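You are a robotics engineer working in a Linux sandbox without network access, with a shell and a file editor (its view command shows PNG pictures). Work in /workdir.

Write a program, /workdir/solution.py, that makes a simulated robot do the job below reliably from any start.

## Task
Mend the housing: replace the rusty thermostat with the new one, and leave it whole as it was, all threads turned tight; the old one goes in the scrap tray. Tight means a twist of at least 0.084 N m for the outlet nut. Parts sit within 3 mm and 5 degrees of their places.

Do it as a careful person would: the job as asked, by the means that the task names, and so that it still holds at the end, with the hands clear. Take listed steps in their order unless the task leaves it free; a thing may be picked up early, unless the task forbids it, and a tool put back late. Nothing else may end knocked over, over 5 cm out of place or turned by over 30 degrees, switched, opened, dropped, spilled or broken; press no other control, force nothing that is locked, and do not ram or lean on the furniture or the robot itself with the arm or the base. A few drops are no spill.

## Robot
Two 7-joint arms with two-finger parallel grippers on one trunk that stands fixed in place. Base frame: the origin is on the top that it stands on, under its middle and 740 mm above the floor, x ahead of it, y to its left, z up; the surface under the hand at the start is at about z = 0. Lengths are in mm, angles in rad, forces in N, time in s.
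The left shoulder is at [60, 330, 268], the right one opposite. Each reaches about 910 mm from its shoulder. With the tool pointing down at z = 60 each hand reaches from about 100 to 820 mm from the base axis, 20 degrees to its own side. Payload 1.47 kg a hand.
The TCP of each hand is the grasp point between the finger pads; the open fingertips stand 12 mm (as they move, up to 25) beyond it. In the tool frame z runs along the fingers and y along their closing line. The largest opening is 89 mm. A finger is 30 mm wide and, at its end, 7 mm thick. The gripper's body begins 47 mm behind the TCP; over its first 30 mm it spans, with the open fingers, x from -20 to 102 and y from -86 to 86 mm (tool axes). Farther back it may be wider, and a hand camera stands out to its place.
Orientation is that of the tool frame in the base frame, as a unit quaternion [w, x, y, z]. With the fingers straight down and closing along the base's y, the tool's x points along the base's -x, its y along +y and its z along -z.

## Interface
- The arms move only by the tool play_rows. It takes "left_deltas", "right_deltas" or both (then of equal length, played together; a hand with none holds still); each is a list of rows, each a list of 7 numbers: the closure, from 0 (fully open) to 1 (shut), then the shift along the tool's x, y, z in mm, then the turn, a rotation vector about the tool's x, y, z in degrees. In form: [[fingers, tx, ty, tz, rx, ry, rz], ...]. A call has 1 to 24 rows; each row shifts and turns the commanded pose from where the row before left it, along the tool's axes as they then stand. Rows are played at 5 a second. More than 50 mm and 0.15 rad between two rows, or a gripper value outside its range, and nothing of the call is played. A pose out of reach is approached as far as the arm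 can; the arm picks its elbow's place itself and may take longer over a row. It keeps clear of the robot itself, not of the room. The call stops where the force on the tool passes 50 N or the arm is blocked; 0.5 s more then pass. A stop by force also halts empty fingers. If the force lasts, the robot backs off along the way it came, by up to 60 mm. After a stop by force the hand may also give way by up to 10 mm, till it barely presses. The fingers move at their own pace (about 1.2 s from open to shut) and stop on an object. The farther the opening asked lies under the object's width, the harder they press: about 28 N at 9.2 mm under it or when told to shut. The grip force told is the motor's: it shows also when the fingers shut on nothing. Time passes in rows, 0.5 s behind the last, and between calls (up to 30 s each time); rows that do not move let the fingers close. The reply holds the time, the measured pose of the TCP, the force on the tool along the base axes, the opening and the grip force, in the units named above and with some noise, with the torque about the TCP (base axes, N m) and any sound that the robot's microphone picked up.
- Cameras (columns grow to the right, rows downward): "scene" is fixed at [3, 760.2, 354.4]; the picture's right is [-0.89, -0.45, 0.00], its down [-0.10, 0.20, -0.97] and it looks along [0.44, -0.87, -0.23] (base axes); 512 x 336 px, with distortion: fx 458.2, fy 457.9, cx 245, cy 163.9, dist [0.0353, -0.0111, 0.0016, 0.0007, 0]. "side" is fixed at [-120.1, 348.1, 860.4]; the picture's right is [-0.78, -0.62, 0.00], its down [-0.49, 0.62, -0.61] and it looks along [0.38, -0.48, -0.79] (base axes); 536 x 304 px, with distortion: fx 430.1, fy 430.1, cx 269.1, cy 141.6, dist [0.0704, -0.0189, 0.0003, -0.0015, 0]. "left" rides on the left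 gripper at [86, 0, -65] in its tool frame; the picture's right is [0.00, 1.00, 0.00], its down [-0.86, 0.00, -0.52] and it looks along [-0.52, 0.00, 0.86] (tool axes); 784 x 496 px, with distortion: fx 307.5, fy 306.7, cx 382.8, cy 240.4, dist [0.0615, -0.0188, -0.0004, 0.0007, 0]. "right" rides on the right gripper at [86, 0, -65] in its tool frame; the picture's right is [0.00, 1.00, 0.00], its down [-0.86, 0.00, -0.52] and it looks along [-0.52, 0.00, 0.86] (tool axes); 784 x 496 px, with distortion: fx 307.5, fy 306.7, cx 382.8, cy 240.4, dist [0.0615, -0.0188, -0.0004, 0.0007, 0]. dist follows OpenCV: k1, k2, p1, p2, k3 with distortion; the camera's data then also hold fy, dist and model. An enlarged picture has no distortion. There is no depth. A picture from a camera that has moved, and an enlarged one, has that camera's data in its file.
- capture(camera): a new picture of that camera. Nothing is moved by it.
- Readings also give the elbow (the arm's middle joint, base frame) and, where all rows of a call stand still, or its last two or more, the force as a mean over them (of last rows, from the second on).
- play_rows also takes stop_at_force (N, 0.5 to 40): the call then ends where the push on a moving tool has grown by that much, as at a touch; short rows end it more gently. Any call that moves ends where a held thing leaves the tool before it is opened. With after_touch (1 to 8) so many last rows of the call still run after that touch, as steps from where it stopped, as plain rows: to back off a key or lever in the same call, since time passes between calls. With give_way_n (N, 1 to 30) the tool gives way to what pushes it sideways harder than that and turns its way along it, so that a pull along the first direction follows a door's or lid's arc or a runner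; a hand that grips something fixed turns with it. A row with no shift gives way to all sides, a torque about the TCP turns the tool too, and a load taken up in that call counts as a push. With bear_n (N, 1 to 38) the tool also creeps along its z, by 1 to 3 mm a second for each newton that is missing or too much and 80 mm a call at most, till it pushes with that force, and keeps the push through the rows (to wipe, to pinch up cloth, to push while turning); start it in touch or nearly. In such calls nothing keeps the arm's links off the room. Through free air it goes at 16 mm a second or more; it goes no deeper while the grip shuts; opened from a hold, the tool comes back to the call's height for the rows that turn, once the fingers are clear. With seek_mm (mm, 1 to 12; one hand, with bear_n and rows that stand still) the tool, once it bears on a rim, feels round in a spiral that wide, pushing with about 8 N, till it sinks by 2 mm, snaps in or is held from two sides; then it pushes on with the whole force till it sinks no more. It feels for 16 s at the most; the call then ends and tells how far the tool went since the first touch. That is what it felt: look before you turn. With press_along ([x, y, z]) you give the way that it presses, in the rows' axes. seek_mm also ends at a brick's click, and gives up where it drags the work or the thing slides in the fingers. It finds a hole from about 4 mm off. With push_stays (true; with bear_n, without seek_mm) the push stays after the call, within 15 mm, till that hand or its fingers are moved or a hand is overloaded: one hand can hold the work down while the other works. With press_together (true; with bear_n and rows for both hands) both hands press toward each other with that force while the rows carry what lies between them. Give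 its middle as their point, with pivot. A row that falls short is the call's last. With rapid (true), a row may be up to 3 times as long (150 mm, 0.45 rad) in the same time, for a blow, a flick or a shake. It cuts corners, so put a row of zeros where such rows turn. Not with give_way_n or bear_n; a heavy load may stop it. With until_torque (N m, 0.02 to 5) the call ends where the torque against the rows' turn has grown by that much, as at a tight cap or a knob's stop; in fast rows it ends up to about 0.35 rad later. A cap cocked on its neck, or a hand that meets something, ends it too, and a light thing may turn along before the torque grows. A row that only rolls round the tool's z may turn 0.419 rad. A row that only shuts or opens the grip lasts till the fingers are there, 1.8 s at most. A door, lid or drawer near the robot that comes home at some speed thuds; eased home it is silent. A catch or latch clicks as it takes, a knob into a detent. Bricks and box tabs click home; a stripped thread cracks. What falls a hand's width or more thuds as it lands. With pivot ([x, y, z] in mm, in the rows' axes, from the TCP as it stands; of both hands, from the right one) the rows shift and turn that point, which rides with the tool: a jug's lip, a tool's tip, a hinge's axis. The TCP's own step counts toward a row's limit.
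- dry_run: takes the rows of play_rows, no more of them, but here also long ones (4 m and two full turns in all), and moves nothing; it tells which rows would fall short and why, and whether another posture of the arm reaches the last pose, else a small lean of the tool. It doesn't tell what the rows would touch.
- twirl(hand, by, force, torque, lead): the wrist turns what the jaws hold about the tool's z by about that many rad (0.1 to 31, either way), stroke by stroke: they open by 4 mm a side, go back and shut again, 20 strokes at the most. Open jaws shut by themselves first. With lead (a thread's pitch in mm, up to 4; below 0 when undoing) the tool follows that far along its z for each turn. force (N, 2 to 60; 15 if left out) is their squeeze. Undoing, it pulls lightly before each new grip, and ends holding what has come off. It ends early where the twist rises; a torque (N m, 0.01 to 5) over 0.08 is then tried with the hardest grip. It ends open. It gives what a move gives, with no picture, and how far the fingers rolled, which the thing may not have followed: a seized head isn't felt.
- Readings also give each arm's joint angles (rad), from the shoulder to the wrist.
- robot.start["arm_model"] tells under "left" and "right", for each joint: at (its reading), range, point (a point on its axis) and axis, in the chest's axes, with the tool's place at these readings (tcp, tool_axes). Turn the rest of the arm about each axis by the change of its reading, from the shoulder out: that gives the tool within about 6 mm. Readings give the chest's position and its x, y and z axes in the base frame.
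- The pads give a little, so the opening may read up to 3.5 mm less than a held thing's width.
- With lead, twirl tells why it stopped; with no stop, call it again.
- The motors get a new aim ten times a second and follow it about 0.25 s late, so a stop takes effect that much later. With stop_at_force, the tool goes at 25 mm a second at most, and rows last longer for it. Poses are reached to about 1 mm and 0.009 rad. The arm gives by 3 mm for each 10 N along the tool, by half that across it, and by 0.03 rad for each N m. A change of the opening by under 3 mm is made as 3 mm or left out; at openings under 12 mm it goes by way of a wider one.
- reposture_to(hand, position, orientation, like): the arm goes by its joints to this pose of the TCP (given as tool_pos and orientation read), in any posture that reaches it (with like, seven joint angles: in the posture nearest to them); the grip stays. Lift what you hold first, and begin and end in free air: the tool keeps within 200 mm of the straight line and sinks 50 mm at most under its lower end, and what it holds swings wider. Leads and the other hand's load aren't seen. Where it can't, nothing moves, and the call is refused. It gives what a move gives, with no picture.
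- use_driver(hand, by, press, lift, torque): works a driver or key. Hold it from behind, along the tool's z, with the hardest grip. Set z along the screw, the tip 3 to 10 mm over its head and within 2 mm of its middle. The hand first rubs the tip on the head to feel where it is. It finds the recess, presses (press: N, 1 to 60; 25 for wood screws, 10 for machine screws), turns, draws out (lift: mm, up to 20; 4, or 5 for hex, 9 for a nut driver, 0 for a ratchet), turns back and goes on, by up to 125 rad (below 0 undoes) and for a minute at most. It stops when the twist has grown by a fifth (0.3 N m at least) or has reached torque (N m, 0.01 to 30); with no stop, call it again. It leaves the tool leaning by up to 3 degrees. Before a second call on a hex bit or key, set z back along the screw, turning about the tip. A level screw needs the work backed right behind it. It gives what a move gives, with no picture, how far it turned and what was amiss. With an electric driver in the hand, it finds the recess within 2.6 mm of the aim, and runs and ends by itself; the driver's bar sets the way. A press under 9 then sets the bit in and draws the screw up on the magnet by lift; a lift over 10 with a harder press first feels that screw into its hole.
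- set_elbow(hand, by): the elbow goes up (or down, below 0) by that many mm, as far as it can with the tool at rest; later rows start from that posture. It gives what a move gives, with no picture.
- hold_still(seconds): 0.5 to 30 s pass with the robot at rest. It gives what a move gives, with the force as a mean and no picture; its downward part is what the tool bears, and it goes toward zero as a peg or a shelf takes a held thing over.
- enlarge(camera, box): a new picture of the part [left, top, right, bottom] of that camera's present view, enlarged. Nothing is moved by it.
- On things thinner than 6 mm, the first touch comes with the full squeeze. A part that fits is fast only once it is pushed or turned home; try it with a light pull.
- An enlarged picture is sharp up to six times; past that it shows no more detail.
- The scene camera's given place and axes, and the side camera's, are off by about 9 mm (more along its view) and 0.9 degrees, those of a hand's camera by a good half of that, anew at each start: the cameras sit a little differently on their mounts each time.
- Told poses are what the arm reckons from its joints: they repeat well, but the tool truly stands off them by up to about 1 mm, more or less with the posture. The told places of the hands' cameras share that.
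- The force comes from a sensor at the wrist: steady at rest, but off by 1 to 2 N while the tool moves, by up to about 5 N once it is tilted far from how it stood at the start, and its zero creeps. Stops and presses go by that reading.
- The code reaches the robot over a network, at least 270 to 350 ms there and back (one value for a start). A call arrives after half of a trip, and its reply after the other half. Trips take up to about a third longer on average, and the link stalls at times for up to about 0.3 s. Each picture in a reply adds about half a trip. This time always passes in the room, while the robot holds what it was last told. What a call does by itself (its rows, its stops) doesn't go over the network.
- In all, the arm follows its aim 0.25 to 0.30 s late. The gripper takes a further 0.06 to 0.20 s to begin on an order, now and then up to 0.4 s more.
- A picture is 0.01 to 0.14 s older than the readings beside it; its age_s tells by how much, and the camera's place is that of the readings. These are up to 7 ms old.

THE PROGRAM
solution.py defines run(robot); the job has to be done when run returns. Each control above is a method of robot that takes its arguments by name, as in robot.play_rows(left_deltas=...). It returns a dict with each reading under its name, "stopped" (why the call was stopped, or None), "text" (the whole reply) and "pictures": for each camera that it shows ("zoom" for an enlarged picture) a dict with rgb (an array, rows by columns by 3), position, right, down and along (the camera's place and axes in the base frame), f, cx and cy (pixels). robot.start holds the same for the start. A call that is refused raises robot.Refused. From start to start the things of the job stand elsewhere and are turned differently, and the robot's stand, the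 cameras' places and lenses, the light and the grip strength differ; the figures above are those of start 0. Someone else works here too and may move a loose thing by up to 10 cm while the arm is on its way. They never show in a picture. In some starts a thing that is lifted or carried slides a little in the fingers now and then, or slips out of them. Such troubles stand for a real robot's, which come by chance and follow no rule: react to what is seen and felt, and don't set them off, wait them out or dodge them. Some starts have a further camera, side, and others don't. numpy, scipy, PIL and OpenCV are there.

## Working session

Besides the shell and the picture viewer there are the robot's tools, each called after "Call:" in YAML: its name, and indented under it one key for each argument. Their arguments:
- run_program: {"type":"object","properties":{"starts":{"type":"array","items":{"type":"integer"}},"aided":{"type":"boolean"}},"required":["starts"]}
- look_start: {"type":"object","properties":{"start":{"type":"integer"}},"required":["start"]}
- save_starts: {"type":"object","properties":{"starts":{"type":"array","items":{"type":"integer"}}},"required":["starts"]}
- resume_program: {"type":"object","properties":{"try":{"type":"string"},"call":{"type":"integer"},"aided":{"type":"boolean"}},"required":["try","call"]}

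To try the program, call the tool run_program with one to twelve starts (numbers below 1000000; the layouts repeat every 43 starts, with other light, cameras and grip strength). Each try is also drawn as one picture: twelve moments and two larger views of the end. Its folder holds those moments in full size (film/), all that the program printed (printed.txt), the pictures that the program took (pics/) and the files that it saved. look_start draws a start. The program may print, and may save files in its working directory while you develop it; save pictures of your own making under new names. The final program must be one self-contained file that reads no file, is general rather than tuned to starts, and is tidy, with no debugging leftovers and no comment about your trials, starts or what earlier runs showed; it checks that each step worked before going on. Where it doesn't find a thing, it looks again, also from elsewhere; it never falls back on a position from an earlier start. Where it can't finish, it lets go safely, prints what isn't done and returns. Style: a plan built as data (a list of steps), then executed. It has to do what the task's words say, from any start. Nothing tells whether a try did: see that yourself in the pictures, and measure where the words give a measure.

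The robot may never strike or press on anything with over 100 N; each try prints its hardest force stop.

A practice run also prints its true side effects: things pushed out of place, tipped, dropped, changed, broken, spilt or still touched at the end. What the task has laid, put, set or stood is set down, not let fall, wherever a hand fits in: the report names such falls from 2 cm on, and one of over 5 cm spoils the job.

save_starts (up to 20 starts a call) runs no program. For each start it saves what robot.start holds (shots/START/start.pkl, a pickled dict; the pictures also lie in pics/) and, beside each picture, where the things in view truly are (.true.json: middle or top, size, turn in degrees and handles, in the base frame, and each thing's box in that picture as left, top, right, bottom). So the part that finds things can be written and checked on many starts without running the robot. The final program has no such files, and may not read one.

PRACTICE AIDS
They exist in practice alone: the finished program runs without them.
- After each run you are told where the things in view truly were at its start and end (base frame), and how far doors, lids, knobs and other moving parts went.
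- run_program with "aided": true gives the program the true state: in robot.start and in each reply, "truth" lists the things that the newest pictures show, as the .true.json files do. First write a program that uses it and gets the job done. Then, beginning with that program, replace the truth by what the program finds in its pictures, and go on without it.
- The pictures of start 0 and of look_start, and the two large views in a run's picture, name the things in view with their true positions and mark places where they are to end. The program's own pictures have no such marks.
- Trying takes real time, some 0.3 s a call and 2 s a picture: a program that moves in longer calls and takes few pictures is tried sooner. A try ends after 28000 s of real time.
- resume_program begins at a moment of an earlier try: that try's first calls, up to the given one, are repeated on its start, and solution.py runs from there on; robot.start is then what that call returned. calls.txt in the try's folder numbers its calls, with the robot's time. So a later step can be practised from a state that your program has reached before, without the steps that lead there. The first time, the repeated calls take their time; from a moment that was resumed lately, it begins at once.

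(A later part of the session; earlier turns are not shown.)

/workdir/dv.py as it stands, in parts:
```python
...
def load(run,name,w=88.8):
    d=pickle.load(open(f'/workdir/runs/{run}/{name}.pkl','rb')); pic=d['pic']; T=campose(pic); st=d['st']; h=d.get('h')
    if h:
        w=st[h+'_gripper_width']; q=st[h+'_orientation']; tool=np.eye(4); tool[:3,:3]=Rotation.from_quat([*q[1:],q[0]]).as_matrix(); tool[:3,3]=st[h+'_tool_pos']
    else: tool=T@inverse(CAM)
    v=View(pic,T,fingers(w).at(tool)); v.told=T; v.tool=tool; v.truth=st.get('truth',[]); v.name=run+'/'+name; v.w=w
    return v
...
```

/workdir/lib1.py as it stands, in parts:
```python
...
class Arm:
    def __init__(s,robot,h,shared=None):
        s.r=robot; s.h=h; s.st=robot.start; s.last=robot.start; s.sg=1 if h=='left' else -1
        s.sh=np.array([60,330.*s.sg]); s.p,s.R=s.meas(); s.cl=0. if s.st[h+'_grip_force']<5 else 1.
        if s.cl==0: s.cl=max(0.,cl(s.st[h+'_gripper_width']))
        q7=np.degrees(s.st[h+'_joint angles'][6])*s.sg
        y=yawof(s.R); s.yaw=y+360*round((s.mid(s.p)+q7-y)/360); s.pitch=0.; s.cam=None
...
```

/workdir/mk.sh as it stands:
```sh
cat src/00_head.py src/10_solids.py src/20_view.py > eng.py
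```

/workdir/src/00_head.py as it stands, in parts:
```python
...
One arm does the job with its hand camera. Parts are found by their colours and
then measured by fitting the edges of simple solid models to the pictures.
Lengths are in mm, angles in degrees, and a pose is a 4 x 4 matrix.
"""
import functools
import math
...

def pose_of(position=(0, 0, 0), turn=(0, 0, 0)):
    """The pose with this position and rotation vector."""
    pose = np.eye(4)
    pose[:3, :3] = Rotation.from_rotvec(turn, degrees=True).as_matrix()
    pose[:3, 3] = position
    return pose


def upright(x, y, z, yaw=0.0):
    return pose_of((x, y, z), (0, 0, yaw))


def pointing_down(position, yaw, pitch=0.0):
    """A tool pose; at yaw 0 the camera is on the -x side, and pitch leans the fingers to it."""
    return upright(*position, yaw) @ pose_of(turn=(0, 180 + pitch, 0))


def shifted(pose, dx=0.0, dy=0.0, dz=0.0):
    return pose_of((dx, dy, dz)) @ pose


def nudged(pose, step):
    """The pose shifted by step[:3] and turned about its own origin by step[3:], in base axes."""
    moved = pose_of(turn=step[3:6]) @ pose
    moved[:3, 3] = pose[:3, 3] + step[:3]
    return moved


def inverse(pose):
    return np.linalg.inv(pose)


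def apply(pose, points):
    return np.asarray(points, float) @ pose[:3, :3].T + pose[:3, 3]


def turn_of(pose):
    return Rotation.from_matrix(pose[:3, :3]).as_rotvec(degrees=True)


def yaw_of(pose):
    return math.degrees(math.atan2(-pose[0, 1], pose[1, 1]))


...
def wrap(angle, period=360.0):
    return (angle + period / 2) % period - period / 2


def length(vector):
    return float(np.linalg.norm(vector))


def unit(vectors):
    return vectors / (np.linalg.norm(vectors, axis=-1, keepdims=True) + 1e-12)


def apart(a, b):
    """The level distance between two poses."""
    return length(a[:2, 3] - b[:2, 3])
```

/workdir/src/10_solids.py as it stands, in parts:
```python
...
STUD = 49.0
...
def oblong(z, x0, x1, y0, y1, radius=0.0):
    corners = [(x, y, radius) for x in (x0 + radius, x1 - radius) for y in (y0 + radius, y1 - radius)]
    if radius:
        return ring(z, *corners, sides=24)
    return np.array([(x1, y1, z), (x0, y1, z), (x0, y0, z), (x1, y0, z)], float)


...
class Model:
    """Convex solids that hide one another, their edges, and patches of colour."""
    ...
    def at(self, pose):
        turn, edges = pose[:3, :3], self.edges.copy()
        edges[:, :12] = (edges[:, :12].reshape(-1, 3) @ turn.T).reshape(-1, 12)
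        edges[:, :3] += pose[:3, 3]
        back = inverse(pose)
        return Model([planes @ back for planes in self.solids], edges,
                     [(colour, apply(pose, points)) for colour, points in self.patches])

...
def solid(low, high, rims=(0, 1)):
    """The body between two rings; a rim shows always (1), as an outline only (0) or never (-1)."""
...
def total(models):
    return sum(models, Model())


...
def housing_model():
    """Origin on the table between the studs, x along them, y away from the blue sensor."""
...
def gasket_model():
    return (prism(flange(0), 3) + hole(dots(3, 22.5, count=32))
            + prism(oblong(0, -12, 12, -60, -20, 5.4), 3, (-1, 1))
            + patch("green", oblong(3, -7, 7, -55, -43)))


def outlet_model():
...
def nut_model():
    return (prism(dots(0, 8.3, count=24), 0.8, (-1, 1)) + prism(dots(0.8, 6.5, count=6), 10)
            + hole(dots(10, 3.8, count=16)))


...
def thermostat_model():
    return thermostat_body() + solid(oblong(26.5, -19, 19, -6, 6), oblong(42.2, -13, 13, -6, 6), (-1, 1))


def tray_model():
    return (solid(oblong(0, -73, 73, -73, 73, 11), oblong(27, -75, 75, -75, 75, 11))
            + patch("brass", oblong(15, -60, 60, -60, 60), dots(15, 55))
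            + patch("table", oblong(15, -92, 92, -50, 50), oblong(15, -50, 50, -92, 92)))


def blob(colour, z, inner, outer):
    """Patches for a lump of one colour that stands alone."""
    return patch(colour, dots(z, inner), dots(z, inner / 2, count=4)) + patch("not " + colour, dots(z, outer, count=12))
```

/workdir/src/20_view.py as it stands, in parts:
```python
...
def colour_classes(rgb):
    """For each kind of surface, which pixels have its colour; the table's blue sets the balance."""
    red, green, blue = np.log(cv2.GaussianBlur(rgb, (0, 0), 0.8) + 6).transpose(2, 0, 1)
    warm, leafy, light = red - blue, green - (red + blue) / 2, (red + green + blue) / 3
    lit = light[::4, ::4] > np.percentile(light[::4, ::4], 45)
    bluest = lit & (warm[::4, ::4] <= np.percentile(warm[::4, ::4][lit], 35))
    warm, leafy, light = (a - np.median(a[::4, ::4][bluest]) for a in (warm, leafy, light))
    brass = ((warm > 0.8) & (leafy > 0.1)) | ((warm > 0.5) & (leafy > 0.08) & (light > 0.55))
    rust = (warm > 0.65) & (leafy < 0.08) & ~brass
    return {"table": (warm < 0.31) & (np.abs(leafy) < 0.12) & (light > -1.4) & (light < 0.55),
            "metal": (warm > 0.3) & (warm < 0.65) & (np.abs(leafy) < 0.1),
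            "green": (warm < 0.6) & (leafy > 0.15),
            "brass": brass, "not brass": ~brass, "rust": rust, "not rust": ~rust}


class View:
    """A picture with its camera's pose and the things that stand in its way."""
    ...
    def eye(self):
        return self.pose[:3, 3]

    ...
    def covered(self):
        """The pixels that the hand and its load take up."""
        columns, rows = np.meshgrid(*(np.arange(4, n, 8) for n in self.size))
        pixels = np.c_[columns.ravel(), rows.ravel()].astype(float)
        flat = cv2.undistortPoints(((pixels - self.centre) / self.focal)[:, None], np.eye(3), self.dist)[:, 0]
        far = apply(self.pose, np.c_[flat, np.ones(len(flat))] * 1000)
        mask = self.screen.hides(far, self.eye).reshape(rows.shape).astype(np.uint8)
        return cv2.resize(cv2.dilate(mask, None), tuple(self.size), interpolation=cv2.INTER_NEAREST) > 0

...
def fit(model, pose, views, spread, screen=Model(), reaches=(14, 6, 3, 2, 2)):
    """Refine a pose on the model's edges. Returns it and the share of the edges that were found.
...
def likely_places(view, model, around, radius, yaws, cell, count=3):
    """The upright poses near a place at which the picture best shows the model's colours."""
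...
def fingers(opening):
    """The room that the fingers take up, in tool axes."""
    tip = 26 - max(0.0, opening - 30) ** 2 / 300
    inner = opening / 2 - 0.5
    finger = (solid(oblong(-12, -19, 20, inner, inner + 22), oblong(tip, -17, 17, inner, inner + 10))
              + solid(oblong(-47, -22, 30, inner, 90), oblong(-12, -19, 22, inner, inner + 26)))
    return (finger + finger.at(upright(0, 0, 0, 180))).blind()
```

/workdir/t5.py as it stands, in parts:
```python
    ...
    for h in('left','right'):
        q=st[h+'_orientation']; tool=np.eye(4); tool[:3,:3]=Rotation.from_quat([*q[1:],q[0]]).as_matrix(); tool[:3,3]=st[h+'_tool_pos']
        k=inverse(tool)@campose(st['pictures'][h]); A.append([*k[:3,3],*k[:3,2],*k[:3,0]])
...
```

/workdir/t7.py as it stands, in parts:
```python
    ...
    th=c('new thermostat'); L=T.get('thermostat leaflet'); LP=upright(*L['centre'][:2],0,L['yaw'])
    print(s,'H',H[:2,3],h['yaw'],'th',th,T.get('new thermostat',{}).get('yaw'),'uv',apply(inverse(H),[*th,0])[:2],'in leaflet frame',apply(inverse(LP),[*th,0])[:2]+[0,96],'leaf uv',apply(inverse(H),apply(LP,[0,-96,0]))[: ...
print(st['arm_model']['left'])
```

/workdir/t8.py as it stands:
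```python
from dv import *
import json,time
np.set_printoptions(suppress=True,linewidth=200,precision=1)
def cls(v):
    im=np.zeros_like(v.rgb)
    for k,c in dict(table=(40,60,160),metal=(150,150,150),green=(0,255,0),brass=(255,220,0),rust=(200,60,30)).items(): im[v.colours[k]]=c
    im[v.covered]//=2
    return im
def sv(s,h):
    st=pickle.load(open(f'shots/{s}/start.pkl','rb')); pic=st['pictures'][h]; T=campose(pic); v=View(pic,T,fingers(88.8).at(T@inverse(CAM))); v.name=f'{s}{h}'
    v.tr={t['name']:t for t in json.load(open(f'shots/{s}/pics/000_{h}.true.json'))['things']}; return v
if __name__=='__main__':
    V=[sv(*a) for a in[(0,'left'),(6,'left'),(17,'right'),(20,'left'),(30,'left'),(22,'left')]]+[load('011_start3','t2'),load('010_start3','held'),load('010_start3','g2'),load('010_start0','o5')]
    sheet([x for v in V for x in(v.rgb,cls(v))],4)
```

View /tmp/o.png

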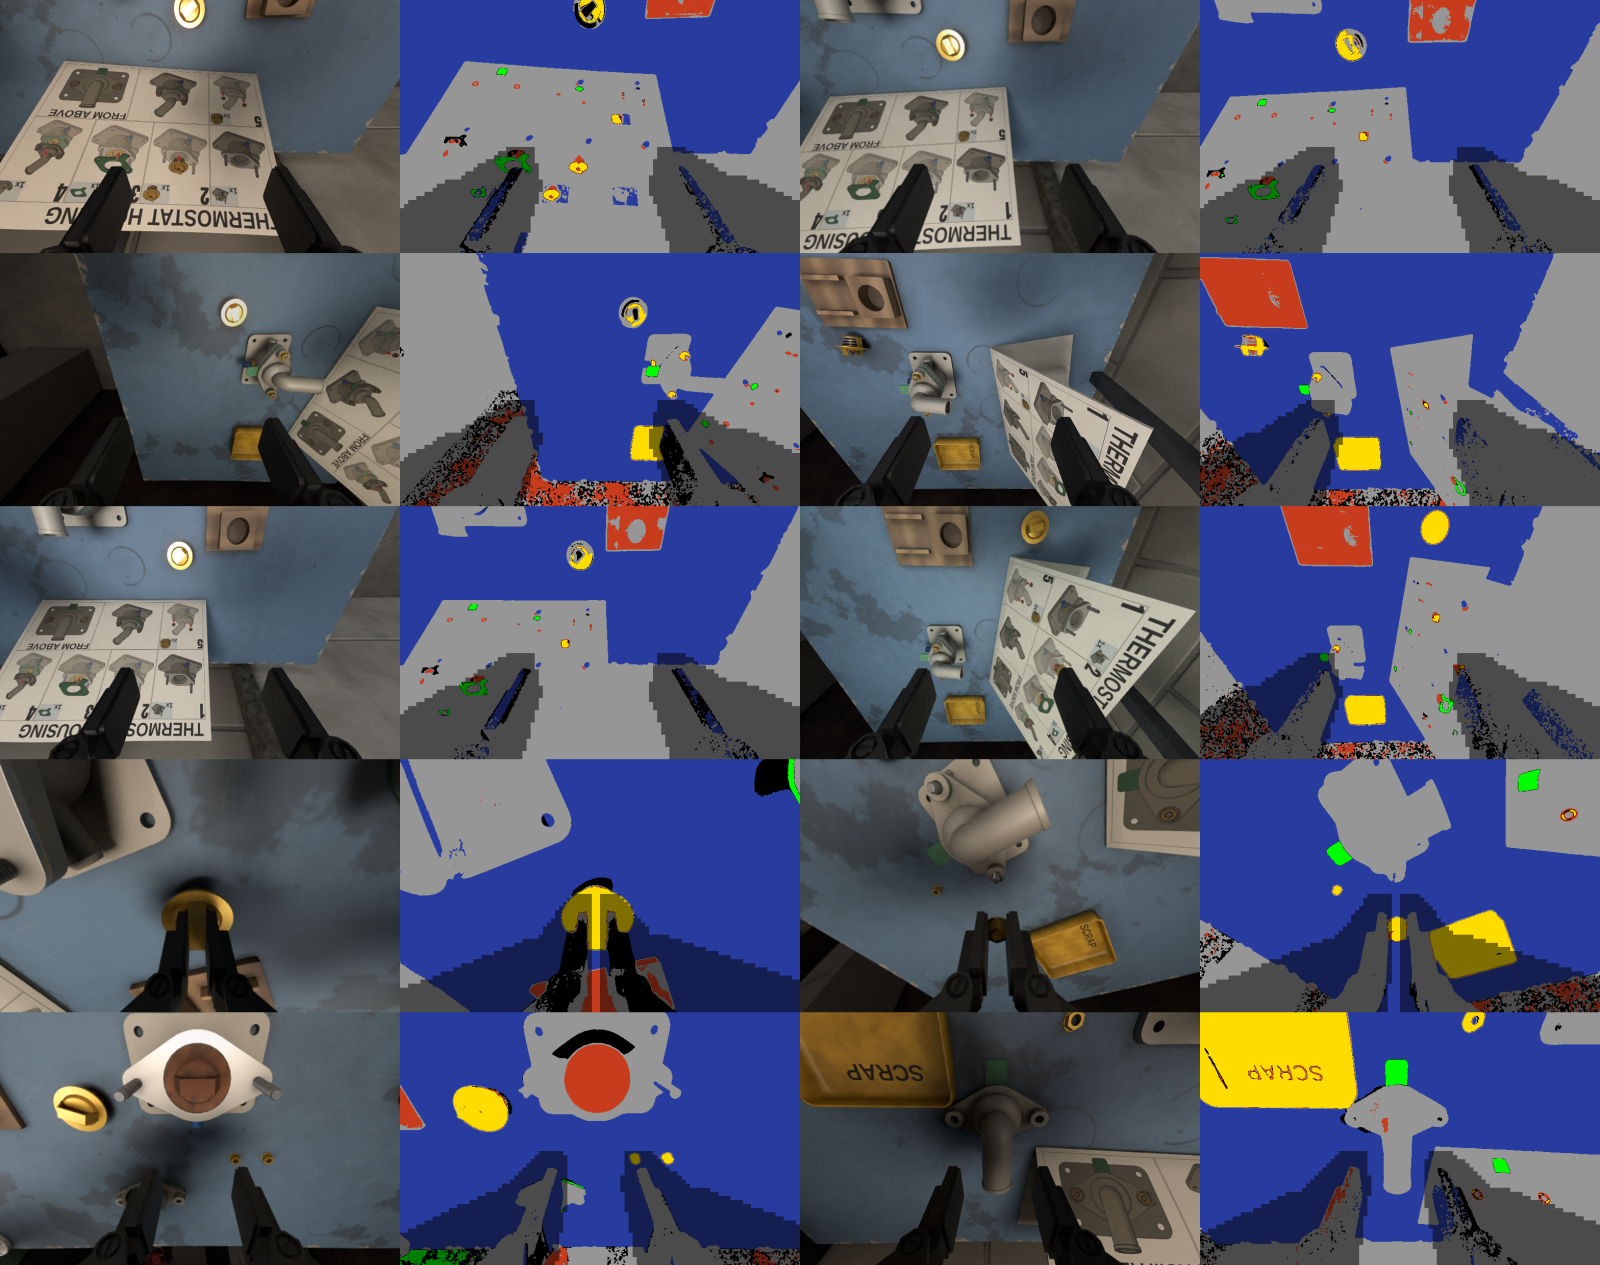

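```bash
cd /workdir; python3 - <<'E'
s=open('src/20_view.py').read()
s=s.replace('''    brass = ((warm > 0.8) & (leafy > 0.1)) | ((warm > 0.5) & (leafy > 0.08) & (light > 0.55))
''','''    brass = ((warm > 0.8) & (leafy > 0.1)) | ((warm > 0.5) & (leafy > 0.06) & (light > 0.55))
    glare = rgb.max(axis=2) > 238
''')
s=s.replace('''"metal": (warm > 0.3) & (warm < 0.65) & (np.abs(leafy) < 0.1),''','''"metal": ((warm > 0.3) & (warm < 0.65) & (np.abs(leafy) < 0.1)) | glare,''')
s=s.replace('''"brass": brass, "not''','''"brass": brass | glare, "not''')
s=s.replace('''    finger = (solid(oblong(-12, -19, 20, inner, inner + 22), oblong(tip, -17, 17, inner, inner + 10))
              + solid(oblong(-47, -22, 30, inner, 90), oblong(-12, -19, 22, inner, inner + 26)))''','''    finger = (solid(oblong(-12, -17, 18, inner, inner + 19), oblong(tip, -16, 16, inner, inner + 9))
              + solid(oblong(-47, -20, 22, inner, inner + 52), oblong(-12, -17, 20, inner, inner + 21)))''')
s=s.replace("cv2.resize(cv2.dilate(mask, None), tuple","cv2.resize(mask, tuple")
open('src/20_view.py','w').write(s)
E
cat > src/30_arm.py <<'E'
# ---------------------------------------------------------------- the arm

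FULL_OPENING = 88.8
CAMERA = pose_of((86.2, 0, -64.0), (0, -31.13, 0)) @ upright(0, 0, 0, 90)
TRAVEL_HEIGHT = 205.0
ROLL_RANGE = 145.0


class Setback(Exception):
    """Something went otherwise than planned; the step may be tried again."""


class Arm:
    """One arm: it keeps the commanded pose, and how far the tool truly stands off it."""

    def __init__(self, robot, side):
        self.robot, self.side = robot, side
        self.sign = 1 if side == "left" else -1
        self.readings = dict(robot.start)
        joint = robot.start["arm_model"][side]["point"][1]
        self.shoulder = np.add(robot.start["chest position"], np.array(joint) @ robot.start["chest axes"])
        self.command = self.told()
        self.error = np.zeros(6)
        self.opening = self.width
        self.mount = np.eye(4)

    def reading(self, name):
        return self.readings[f"{self.side}_{name}"]

    def told(self):
        w, x, y, z = self.reading("orientation")
        return pose_of(self.reading("tool_pos"), Rotation.from_quat([x, y, z, w]).as_rotvec(degrees=True))

    @property
    def width(self):
        return float(self.reading("gripper_width"))

    @property
    def pose(self):
        return nudged(self.command, self.error)

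    def easy_yaw(self, position):
        """The tool's yaw at a place with the last joint in the middle of its range."""
        x, y = np.subtract(position[:2], self.shoulder[:2])
        return math.degrees(math.atan2(y, x)) + 180

    def roll(self, pose):
        """About how far the last joint is turned from its middle at a tool pose."""
        return wrap(yaw_of(pose) - self.easy_yaw(pose[:3, 3]))

    def reaches(self, pose):
        wrist = apply(pose, (0, 0, -225)) - self.shoulder
        return length(wrist) < 706 and length(wrist[:2]) > 140

    def row(self, shift=(0, 0, 0), turn=(0, 0, 0)):
        closure = float(np.clip(1 - self.opening / FULL_OPENING, 0, 1))
        return [closure] + [round(float(value), 1) for value in (*shift, *turn)]

    def rows_through(self, goals, step):
        """Rows from the commanded pose through the goals that keep the last joint off its stops."""
        rows, now = [], self.command
        joint = self.sign * math.degrees(self.reading("joint angles")[6])
        yaw = self.easy_yaw(now[:3, 3]) + joint + wrap(self.roll(now) - joint)
        for goal in goals:
            start, goal = now, nudged(goal, -self.error)
            sweep = self.easy_yaw(goal[:3, 3]) + self.roll(goal) - yaw
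            lean = turn_of(upright(0, 0, 0, -sweep) @ goal @ inverse(start))
            way = goal[:3, 3] - start[:3, 3]
            count = math.ceil(max(length(way) / step, math.hypot(sweep, length(lean)) / 8.2, 1))
            for share in np.arange(1, count + 1) / count:
                between = nudged(nudged(start, [*way * share, *lean * share]), [0, 0, 0, 0, 0, sweep * share])
                change = inverse(now) @ between
                rows.append(self.row(change[:3, 3], turn_of(change)))
                now = now @ pose_of(rows[-1][1:4], rows[-1][4:])
            yaw += sweep
        return rows

    def play(self, rows, **options):
        """Play rows. Returns why they were stopped, or None."""
        for first in range(0, len(rows), 24):
            batch, before = rows[first:first + 24], self.told()
            reply = self.robot.play_rows(**{self.side + "_deltas": batch}, **options)
            self.readings.update(reply)
            end = functools.reduce(lambda pose, row: pose @ pose_of(row[1:4], row[4:]), batch, self.command)
            if reply["stopped"]:
                self.catch_up(before, end)
                return reply["stopped"]
            self.command = end
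        return None

    def catch_up(self, before, end):
        """Work out where the commanded pose was left by a call that stopped short of its end."""
        told, way = self.told(), unit(end[:3, 3] - self.command[:3, 3])
        guess = shifted(self.command, *way * (way @ (told[:3, 3] - before[:3, 3])))
        if length(turn_of(inverse(self.command) @ end)) > 3:
            guess = nudged(guess, [0, 0, 0, 0, 0, yaw_of(told) - yaw_of(guess)])
        astray = length(guess[:3, 3] - told[:3, 3]) > 3 or length(turn_of(inverse(guess) @ told)) > 2
        self.command = told if astray else guess

    def move(self, *goals, step=45.0):
        """Go through free air."""
        stopped = self.play(self.rows_through(goals, step))
        if stopped:
            raise Setback(f"the {self.side} arm was stopped: {stopped}")
        if length(self.told()[:3, 3] - self.command[:3, 3]) > 8:
            self.command = self.told()
            raise Setback(f"the {self.side} arm fell short of its goal")

    def travel(self, goal, height=TRAVEL_HEIGHT):
        """Go up, over and down to a pose."""
        now = self.pose
        if apart(now, goal) < 4 and length(turn_of(inverse(now) @ goal)) < 10:
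            return self.move(goal)
        over = [shifted(pose, dz=height - pose[2, 3]) for pose in (now, goal) if pose[2, 3] < height - 1]
        return self.move(*over, goal)

    def feel(self, goal, force=4.0, step=4.0):
        """Go slowly to a pose. Returns whether something was met on the way."""
        return self.play(self.rows_through([goal], step), stop_at_force=force) is not None

    def grip(self, opening):
        self.opening = opening
        self.play([self.row()])

    def look(self, free=True):
        """A picture of the hand camera. In free air its place also tells where the tool stands."""
        picture = self.robot.capture(camera=self.side)["pictures"][self.side]
        axes = Rotation.from_matrix(np.c_[picture["right"], picture["down"], picture["along"]])
        told = pose_of(picture["position"], axes.as_rotvec(degrees=True))
        tool = told @ inverse(CAMERA)
        if free:
            self.error = np.r_[tool[:3, 3] - self.command[:3, 3], turn_of(tool @ inverse(self.command))]
        view = View(picture, told @ self.mount, fingers(self.width).at(tool))
        view.tool = tool
        return view


E
cat > src/25_parts.py <<'E'
# ---------------------------------------------------------------- the parts

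@dataclasses.dataclass(frozen=True, eq=False)
class Part:
    """A thing of the job. Its grasp is a tool pose in its own axes, its seat a pose in the housing's."""
    name: str
    model: Model
    period: float = 360.0           # it looks the same when turned by this much
    round: bool = False             # its colours don't tell how it is turned
    radius: float = 70.0            # the room it takes on the table
    seat: np.ndarray = None
    grasp: np.ndarray = None
    width: float = 0.0              # between the shut jaws
    opening: float = 0.0            # of the jaws on the way to it
    entry: float = 0.0              # the height over its seat at which it first meets the housing


def nut(name, x):
    return Part(name, nut_model() + blob("brass", 5, 5, 16), period=60, round=True, radius=25,
                seat=upright(x, 0, 85), grasp=pointing_down((0, 0, 26.5), 90), width=13, opening=24, entry=13.5)


def thermostat(name, colour):
    return Part(name, thermostat_model() + blob(colour, 24, 17, 40), period=180, round=True, radius=45,
                seat=upright(0, 0, 35), grasp=pointing_down((0, 0, 56.3), 0), width=12, opening=30, entry=3)


HOUSING = Part("housing", housing_model())
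TRAY = Part("scrap tray", tray_model(), period=90)
NUTS = (nut("first nut", -STUD), nut("second nut", STUD))
OUTLET = Part("outlet", outlet_model(), seat=upright(0, 0, 65), grasp=pointing_down((0, 8, 61), 90),
              width=32, opening=52, entry=33.5)
GASKET = Part("gasket", gasket_model(), radius=65, seat=upright(0, 0, 62), grasp=pointing_down((0, -50, 25.6), -90),
              width=24, opening=40, entry=36.5)
RUSTY = thermostat("rusty thermostat", "rust")
NEW = thermostat("new thermostat", "brass")


def recognise(view, part, model, around, radius, screen=Model(), slack=1.0):
    """The upright poses near a place where a part shows, with their edges' support, best first."""
    yaws = [0] if part.round else np.arange(0, part.period, 7.5)
    found = []
    for place in likely_places(view, model, around, radius, yaws, 2.5 if part.radius < 30 else 4):
        turns = np.arange(0, part.period, 20) if part.round else [0]
        spread = (3 + 2 * slack, 3 + 2 * slack, 2 * slack, 0.2, 0.2, 6)
        rough = [fit(model, place @ upright(0, 0, 0, turn), [view], spread, screen, (14, 6, 3)) for turn in turns]
        pose, _ = max(rough, key=lambda result: result[1])
        found.append(fit(model, pose, [view], (1, 1, slack, 0.2, 0.2, 3), screen, (5, 3, 2, 2)))
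    return sorted(found, key=lambda result: -result[1])


E
sed -i 's/^import functools/import dataclasses\nimport functools/' src/00_head.py
echo 'cat src/00_head.py src/10_solids.py src/20_view.py src/25_parts.py src/30_arm.py > eng.py' > mk.sh; sh mk.sh
cat > t9.py <<'E'
from t8 import *
import sys
print(CAMERA.round(3)[:3]*1000)
asm=HOUSING.model+total(p.model.at(p.seat) for p in (GASKET,OUTLET))+total(Model(p.model.solids,p.model.edges,p.model.patches[:1]).at(p.seat) for p in NUTS)
for s in range(0,33,2):
    for h in('left','right'):
        v=sv(s,h); out=f'{s} {h:5s}'
        for part,model,name in((HOUSING,asm,'thermostat housing'),(NEW,NEW.model,'new thermostat'),(TRAY,TRAY.model,'scrap tray')):
            t=time.time(); F=recognise(v,part,model,(450,0),480,slack=3)
            tr=v.tr.get(name); c=np.array(tr.get('centre',tr.get('top'))[:2]) if tr else None
            out+=f' | {name[-7:]} {"in" if tr else "--"} {time.time()-t:.1f}s '+' '.join(f'{sup:.2f}'+('*%d'%wrap(yaw_of(p)-tr['yaw'],part.period) if tr and length(p[:2,3]-c)<20 else '') for p,sup in F)
        print(out)
E
python3 t9.py
```

```text
[[     0.   -856.   -517.  86200.]
 [  1000.      0.      0.      0.]
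 [     0.   -517.    856. -64000.]]
0 left  | housing in 0.9s 0.33 0.31 0.13 | rmostat in 0.4s 0.92*0 0.65 0.61 | ap tray in 0.1s 0.30 0.28 0.22
0 right | housing in 0.6s 0.21 0.15 | rmostat in 0.5s 0.83*0 0.43 0.31 | ap tray in 0.1s 0.43*-2 0.24*-16 0.22*-14
2 left  | housing in 0.9s 0.79*0 0.26 0.19 | rmostat in 0.5s 0.80*-1 0.43 0.29 | ap tray in 0.1s 0.64*0 0.55*0 0.20*-40
2 right | housing in 1.0s 0.73*0 0.18 0.14 | rmostat in 0.5s 0.95*0 0.36 0.33 | ap tray in 0.1s 0.41*-4 0.36 0.33
4 left  | housing in 0.9s 0.78*0 0.19 0.14 | rmostat in 0.5s 0.87*1 0.39 0.28 | ap tray in 0.2s 0.73*0 0.70*0 0.67*0
4 right | housing in 1.1s 0.74*0 0.13 0.02 | rmostat in 0.7s 0.76*1 0.33 0.32 | ap tray in 0.2s 0.70*2 0.24*39 0.20
6 left  | housing in 0.3s  | rmostat in 0.8s 0.83*-4 0.83*-4 0.73*5 | ap tray in 0.1s 0.24 0.21 0.20
6 right | housing in 0.3s  | rmostat in 0.5s 0.59*-15 0.26 0.19 | ap tray in 0.1s 0.90*0 0.54 0.08
8 left  | housing in 1.2s 0.27 0.23 0.15 | rmostat in 0.5s 0.83*-82 0.40 0.32 | ap tray in 0.1s 0.31
8 right | housing in 0.3s  | rmostat in 0.7s 0.27 0.24 0.20 | ap tray in 0.2s 0.98*0 0.21 0.12
10 left  | housing in 1.5s 0.66*0 0.30 0.08 | rmostat in 0.8s 0.90*-2 0.35 0.35 | ap tray in 0.3s 0.67*1 0.26*-10 0.17
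10 right | housing in 0.3s  | rmostat in 0.7s 0.22 0.22 0.18 | ap tray in 0.2s 0.74*0 0.22*-4 0.15
12 left  | housing in 0.9s 0.76*0 0.22 0.15 | rmostat in 0.5s 0.97*1 0.42 0.39 | ap tray in 0.2s 0.75*0 0.65*0 0.32
12 right | housing in 0.2s  | rmostat in 0.4s 0.31 0.26 0.23 | ap tray in 0.1s 0.88*0 0.25*-16 0.19
14 left  | housing in 0.8s 0.31 0.26 0.15 | rmostat in 0.5s 0.96*0 0.58 0.55 | ap tray in 0.1s 0.32 0.23 0.16
14 right | housing in 1.0s 0.16 0.14 0.10 | rmostat in 0.5s 0.79*0 0.37 0.28 | ap tray in 0.2s 0.21 0.18 0.15*-14
16 left  | housing in 1.1s 0.83*0 0.24 0.13 | rmostat in 0.6s 0.77*-4 0.47 0.39 | ap tray in 0.2s 0.68 0.64*0 0.30
16 right | housing in 0.9s 0.63*0 0.03 0.03 | rmostat in 0.5s 0.79*0 0.28 0.26 | ap tray in 0.2s 0.56*2 0.54*3 0.53*2
18 left  | housing in 0.6s 0.67*0 0.40*20 | rmostat in 0.4s 0.94*0 0.44 0.42 | ap tray in 0.1s 0.81*0 0.46 0.22
18 right | housing in 0.2s  | rmostat in 0.5s 0.80*0 0.32 0.31 | ap tray in 0.1s 0.94*0 0.21*29 0.18*22
20 left  | housing in 0.8s 0.84*0 0.17 0.06 | rmostat in 0.5s 0.46 0.45 0.37*25 | ap tray in 0.2s 0.74*0 0.69 0.65*0
20 right | housing in 1.0s 0.73*0 0.16 0.15 | rmostat in 0.4s 0.37 0.30 0.28 | ap tray in 0.2s 0.67*1 0.64*1 0.29*25
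22 left  | housing in 1.1s 0.72*0 0.31 0.20 | rmostat in 0.5s 0.94*0 0.38 0.37 | ap tray in 0.2s 0.78*0 0.75*0 0.38*-9
22 right | housing in 0.2s  | rmostat in 0.6s 0.29 0.21 0.19 | ap tray in 0.2s 0.97*0 0.23*34 0.14
24 left  | housing in 1.2s 0.72*0 0.23 0.17 | rmostat in 0.6s 0.34 0.33 0.29 | ap tray in 0.2s 0.45*0 0.34 0.17*-42
24 right | housing in 1.2s 0.79*0 0.21 0.07 | rmostat in 0.6s 0.82*0 0.32 0.22 | ap tray in 0.2s 0.66*0 0.20 0.19*29
26 left  | housing in 0.9s 0.59*0 0.09 | rmostat in 0.6s 0.81*-1 0.40 0.40 | ap tray in 0.2s 0.77*0 0.73*0 0.21*25
26 right | housing in 1.2s 0.79*0 0.24 0.05 | rmostat in 0.6s 0.74*-5 0.35 0.34 | ap tray in 0.2s 0.66*0 0.30 0.14
28 left  | housing in 0.2s  | rmostat in 0.6s 0.95*1 0.66 0.24*-61 | ap tray in 0.1s 0.17 0.15 0.07
28 right | housing in 0.2s  | rmostat in 0.6s 0.77*3 0.32*-19 0.28 | ap tray in 0.1s 0.89*0 0.55 0.05
30 left  | housing in 0.5s 0.17 | rmostat in 0.6s 0.94*0 0.72*-79 0.72*-86 | ap tray in 0.1s 0.19 0.19 0.18
30 right | housing in 0.5s 0.18 | rmostat in 0.6s 0.85*0 0.33 0.21 | ap tray in 0.2s 0.81*0 0.20 0.14
32 left  | housing in 1.1s 0.67*0 0.26 0.10 | rmostat in 0.6s 0.90*-1 0.34 0.33 | ap tray in 0.2s 0.80*0 0.76*0 0.74*0
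32 right | housing in 1.1s 0.70*0 0.62*-179 0.26 | rmostat in 0.6s 0.27 0.25 0.22 | ap tray in 0.2s 0.90*0 0.86*0 0.24*12
```

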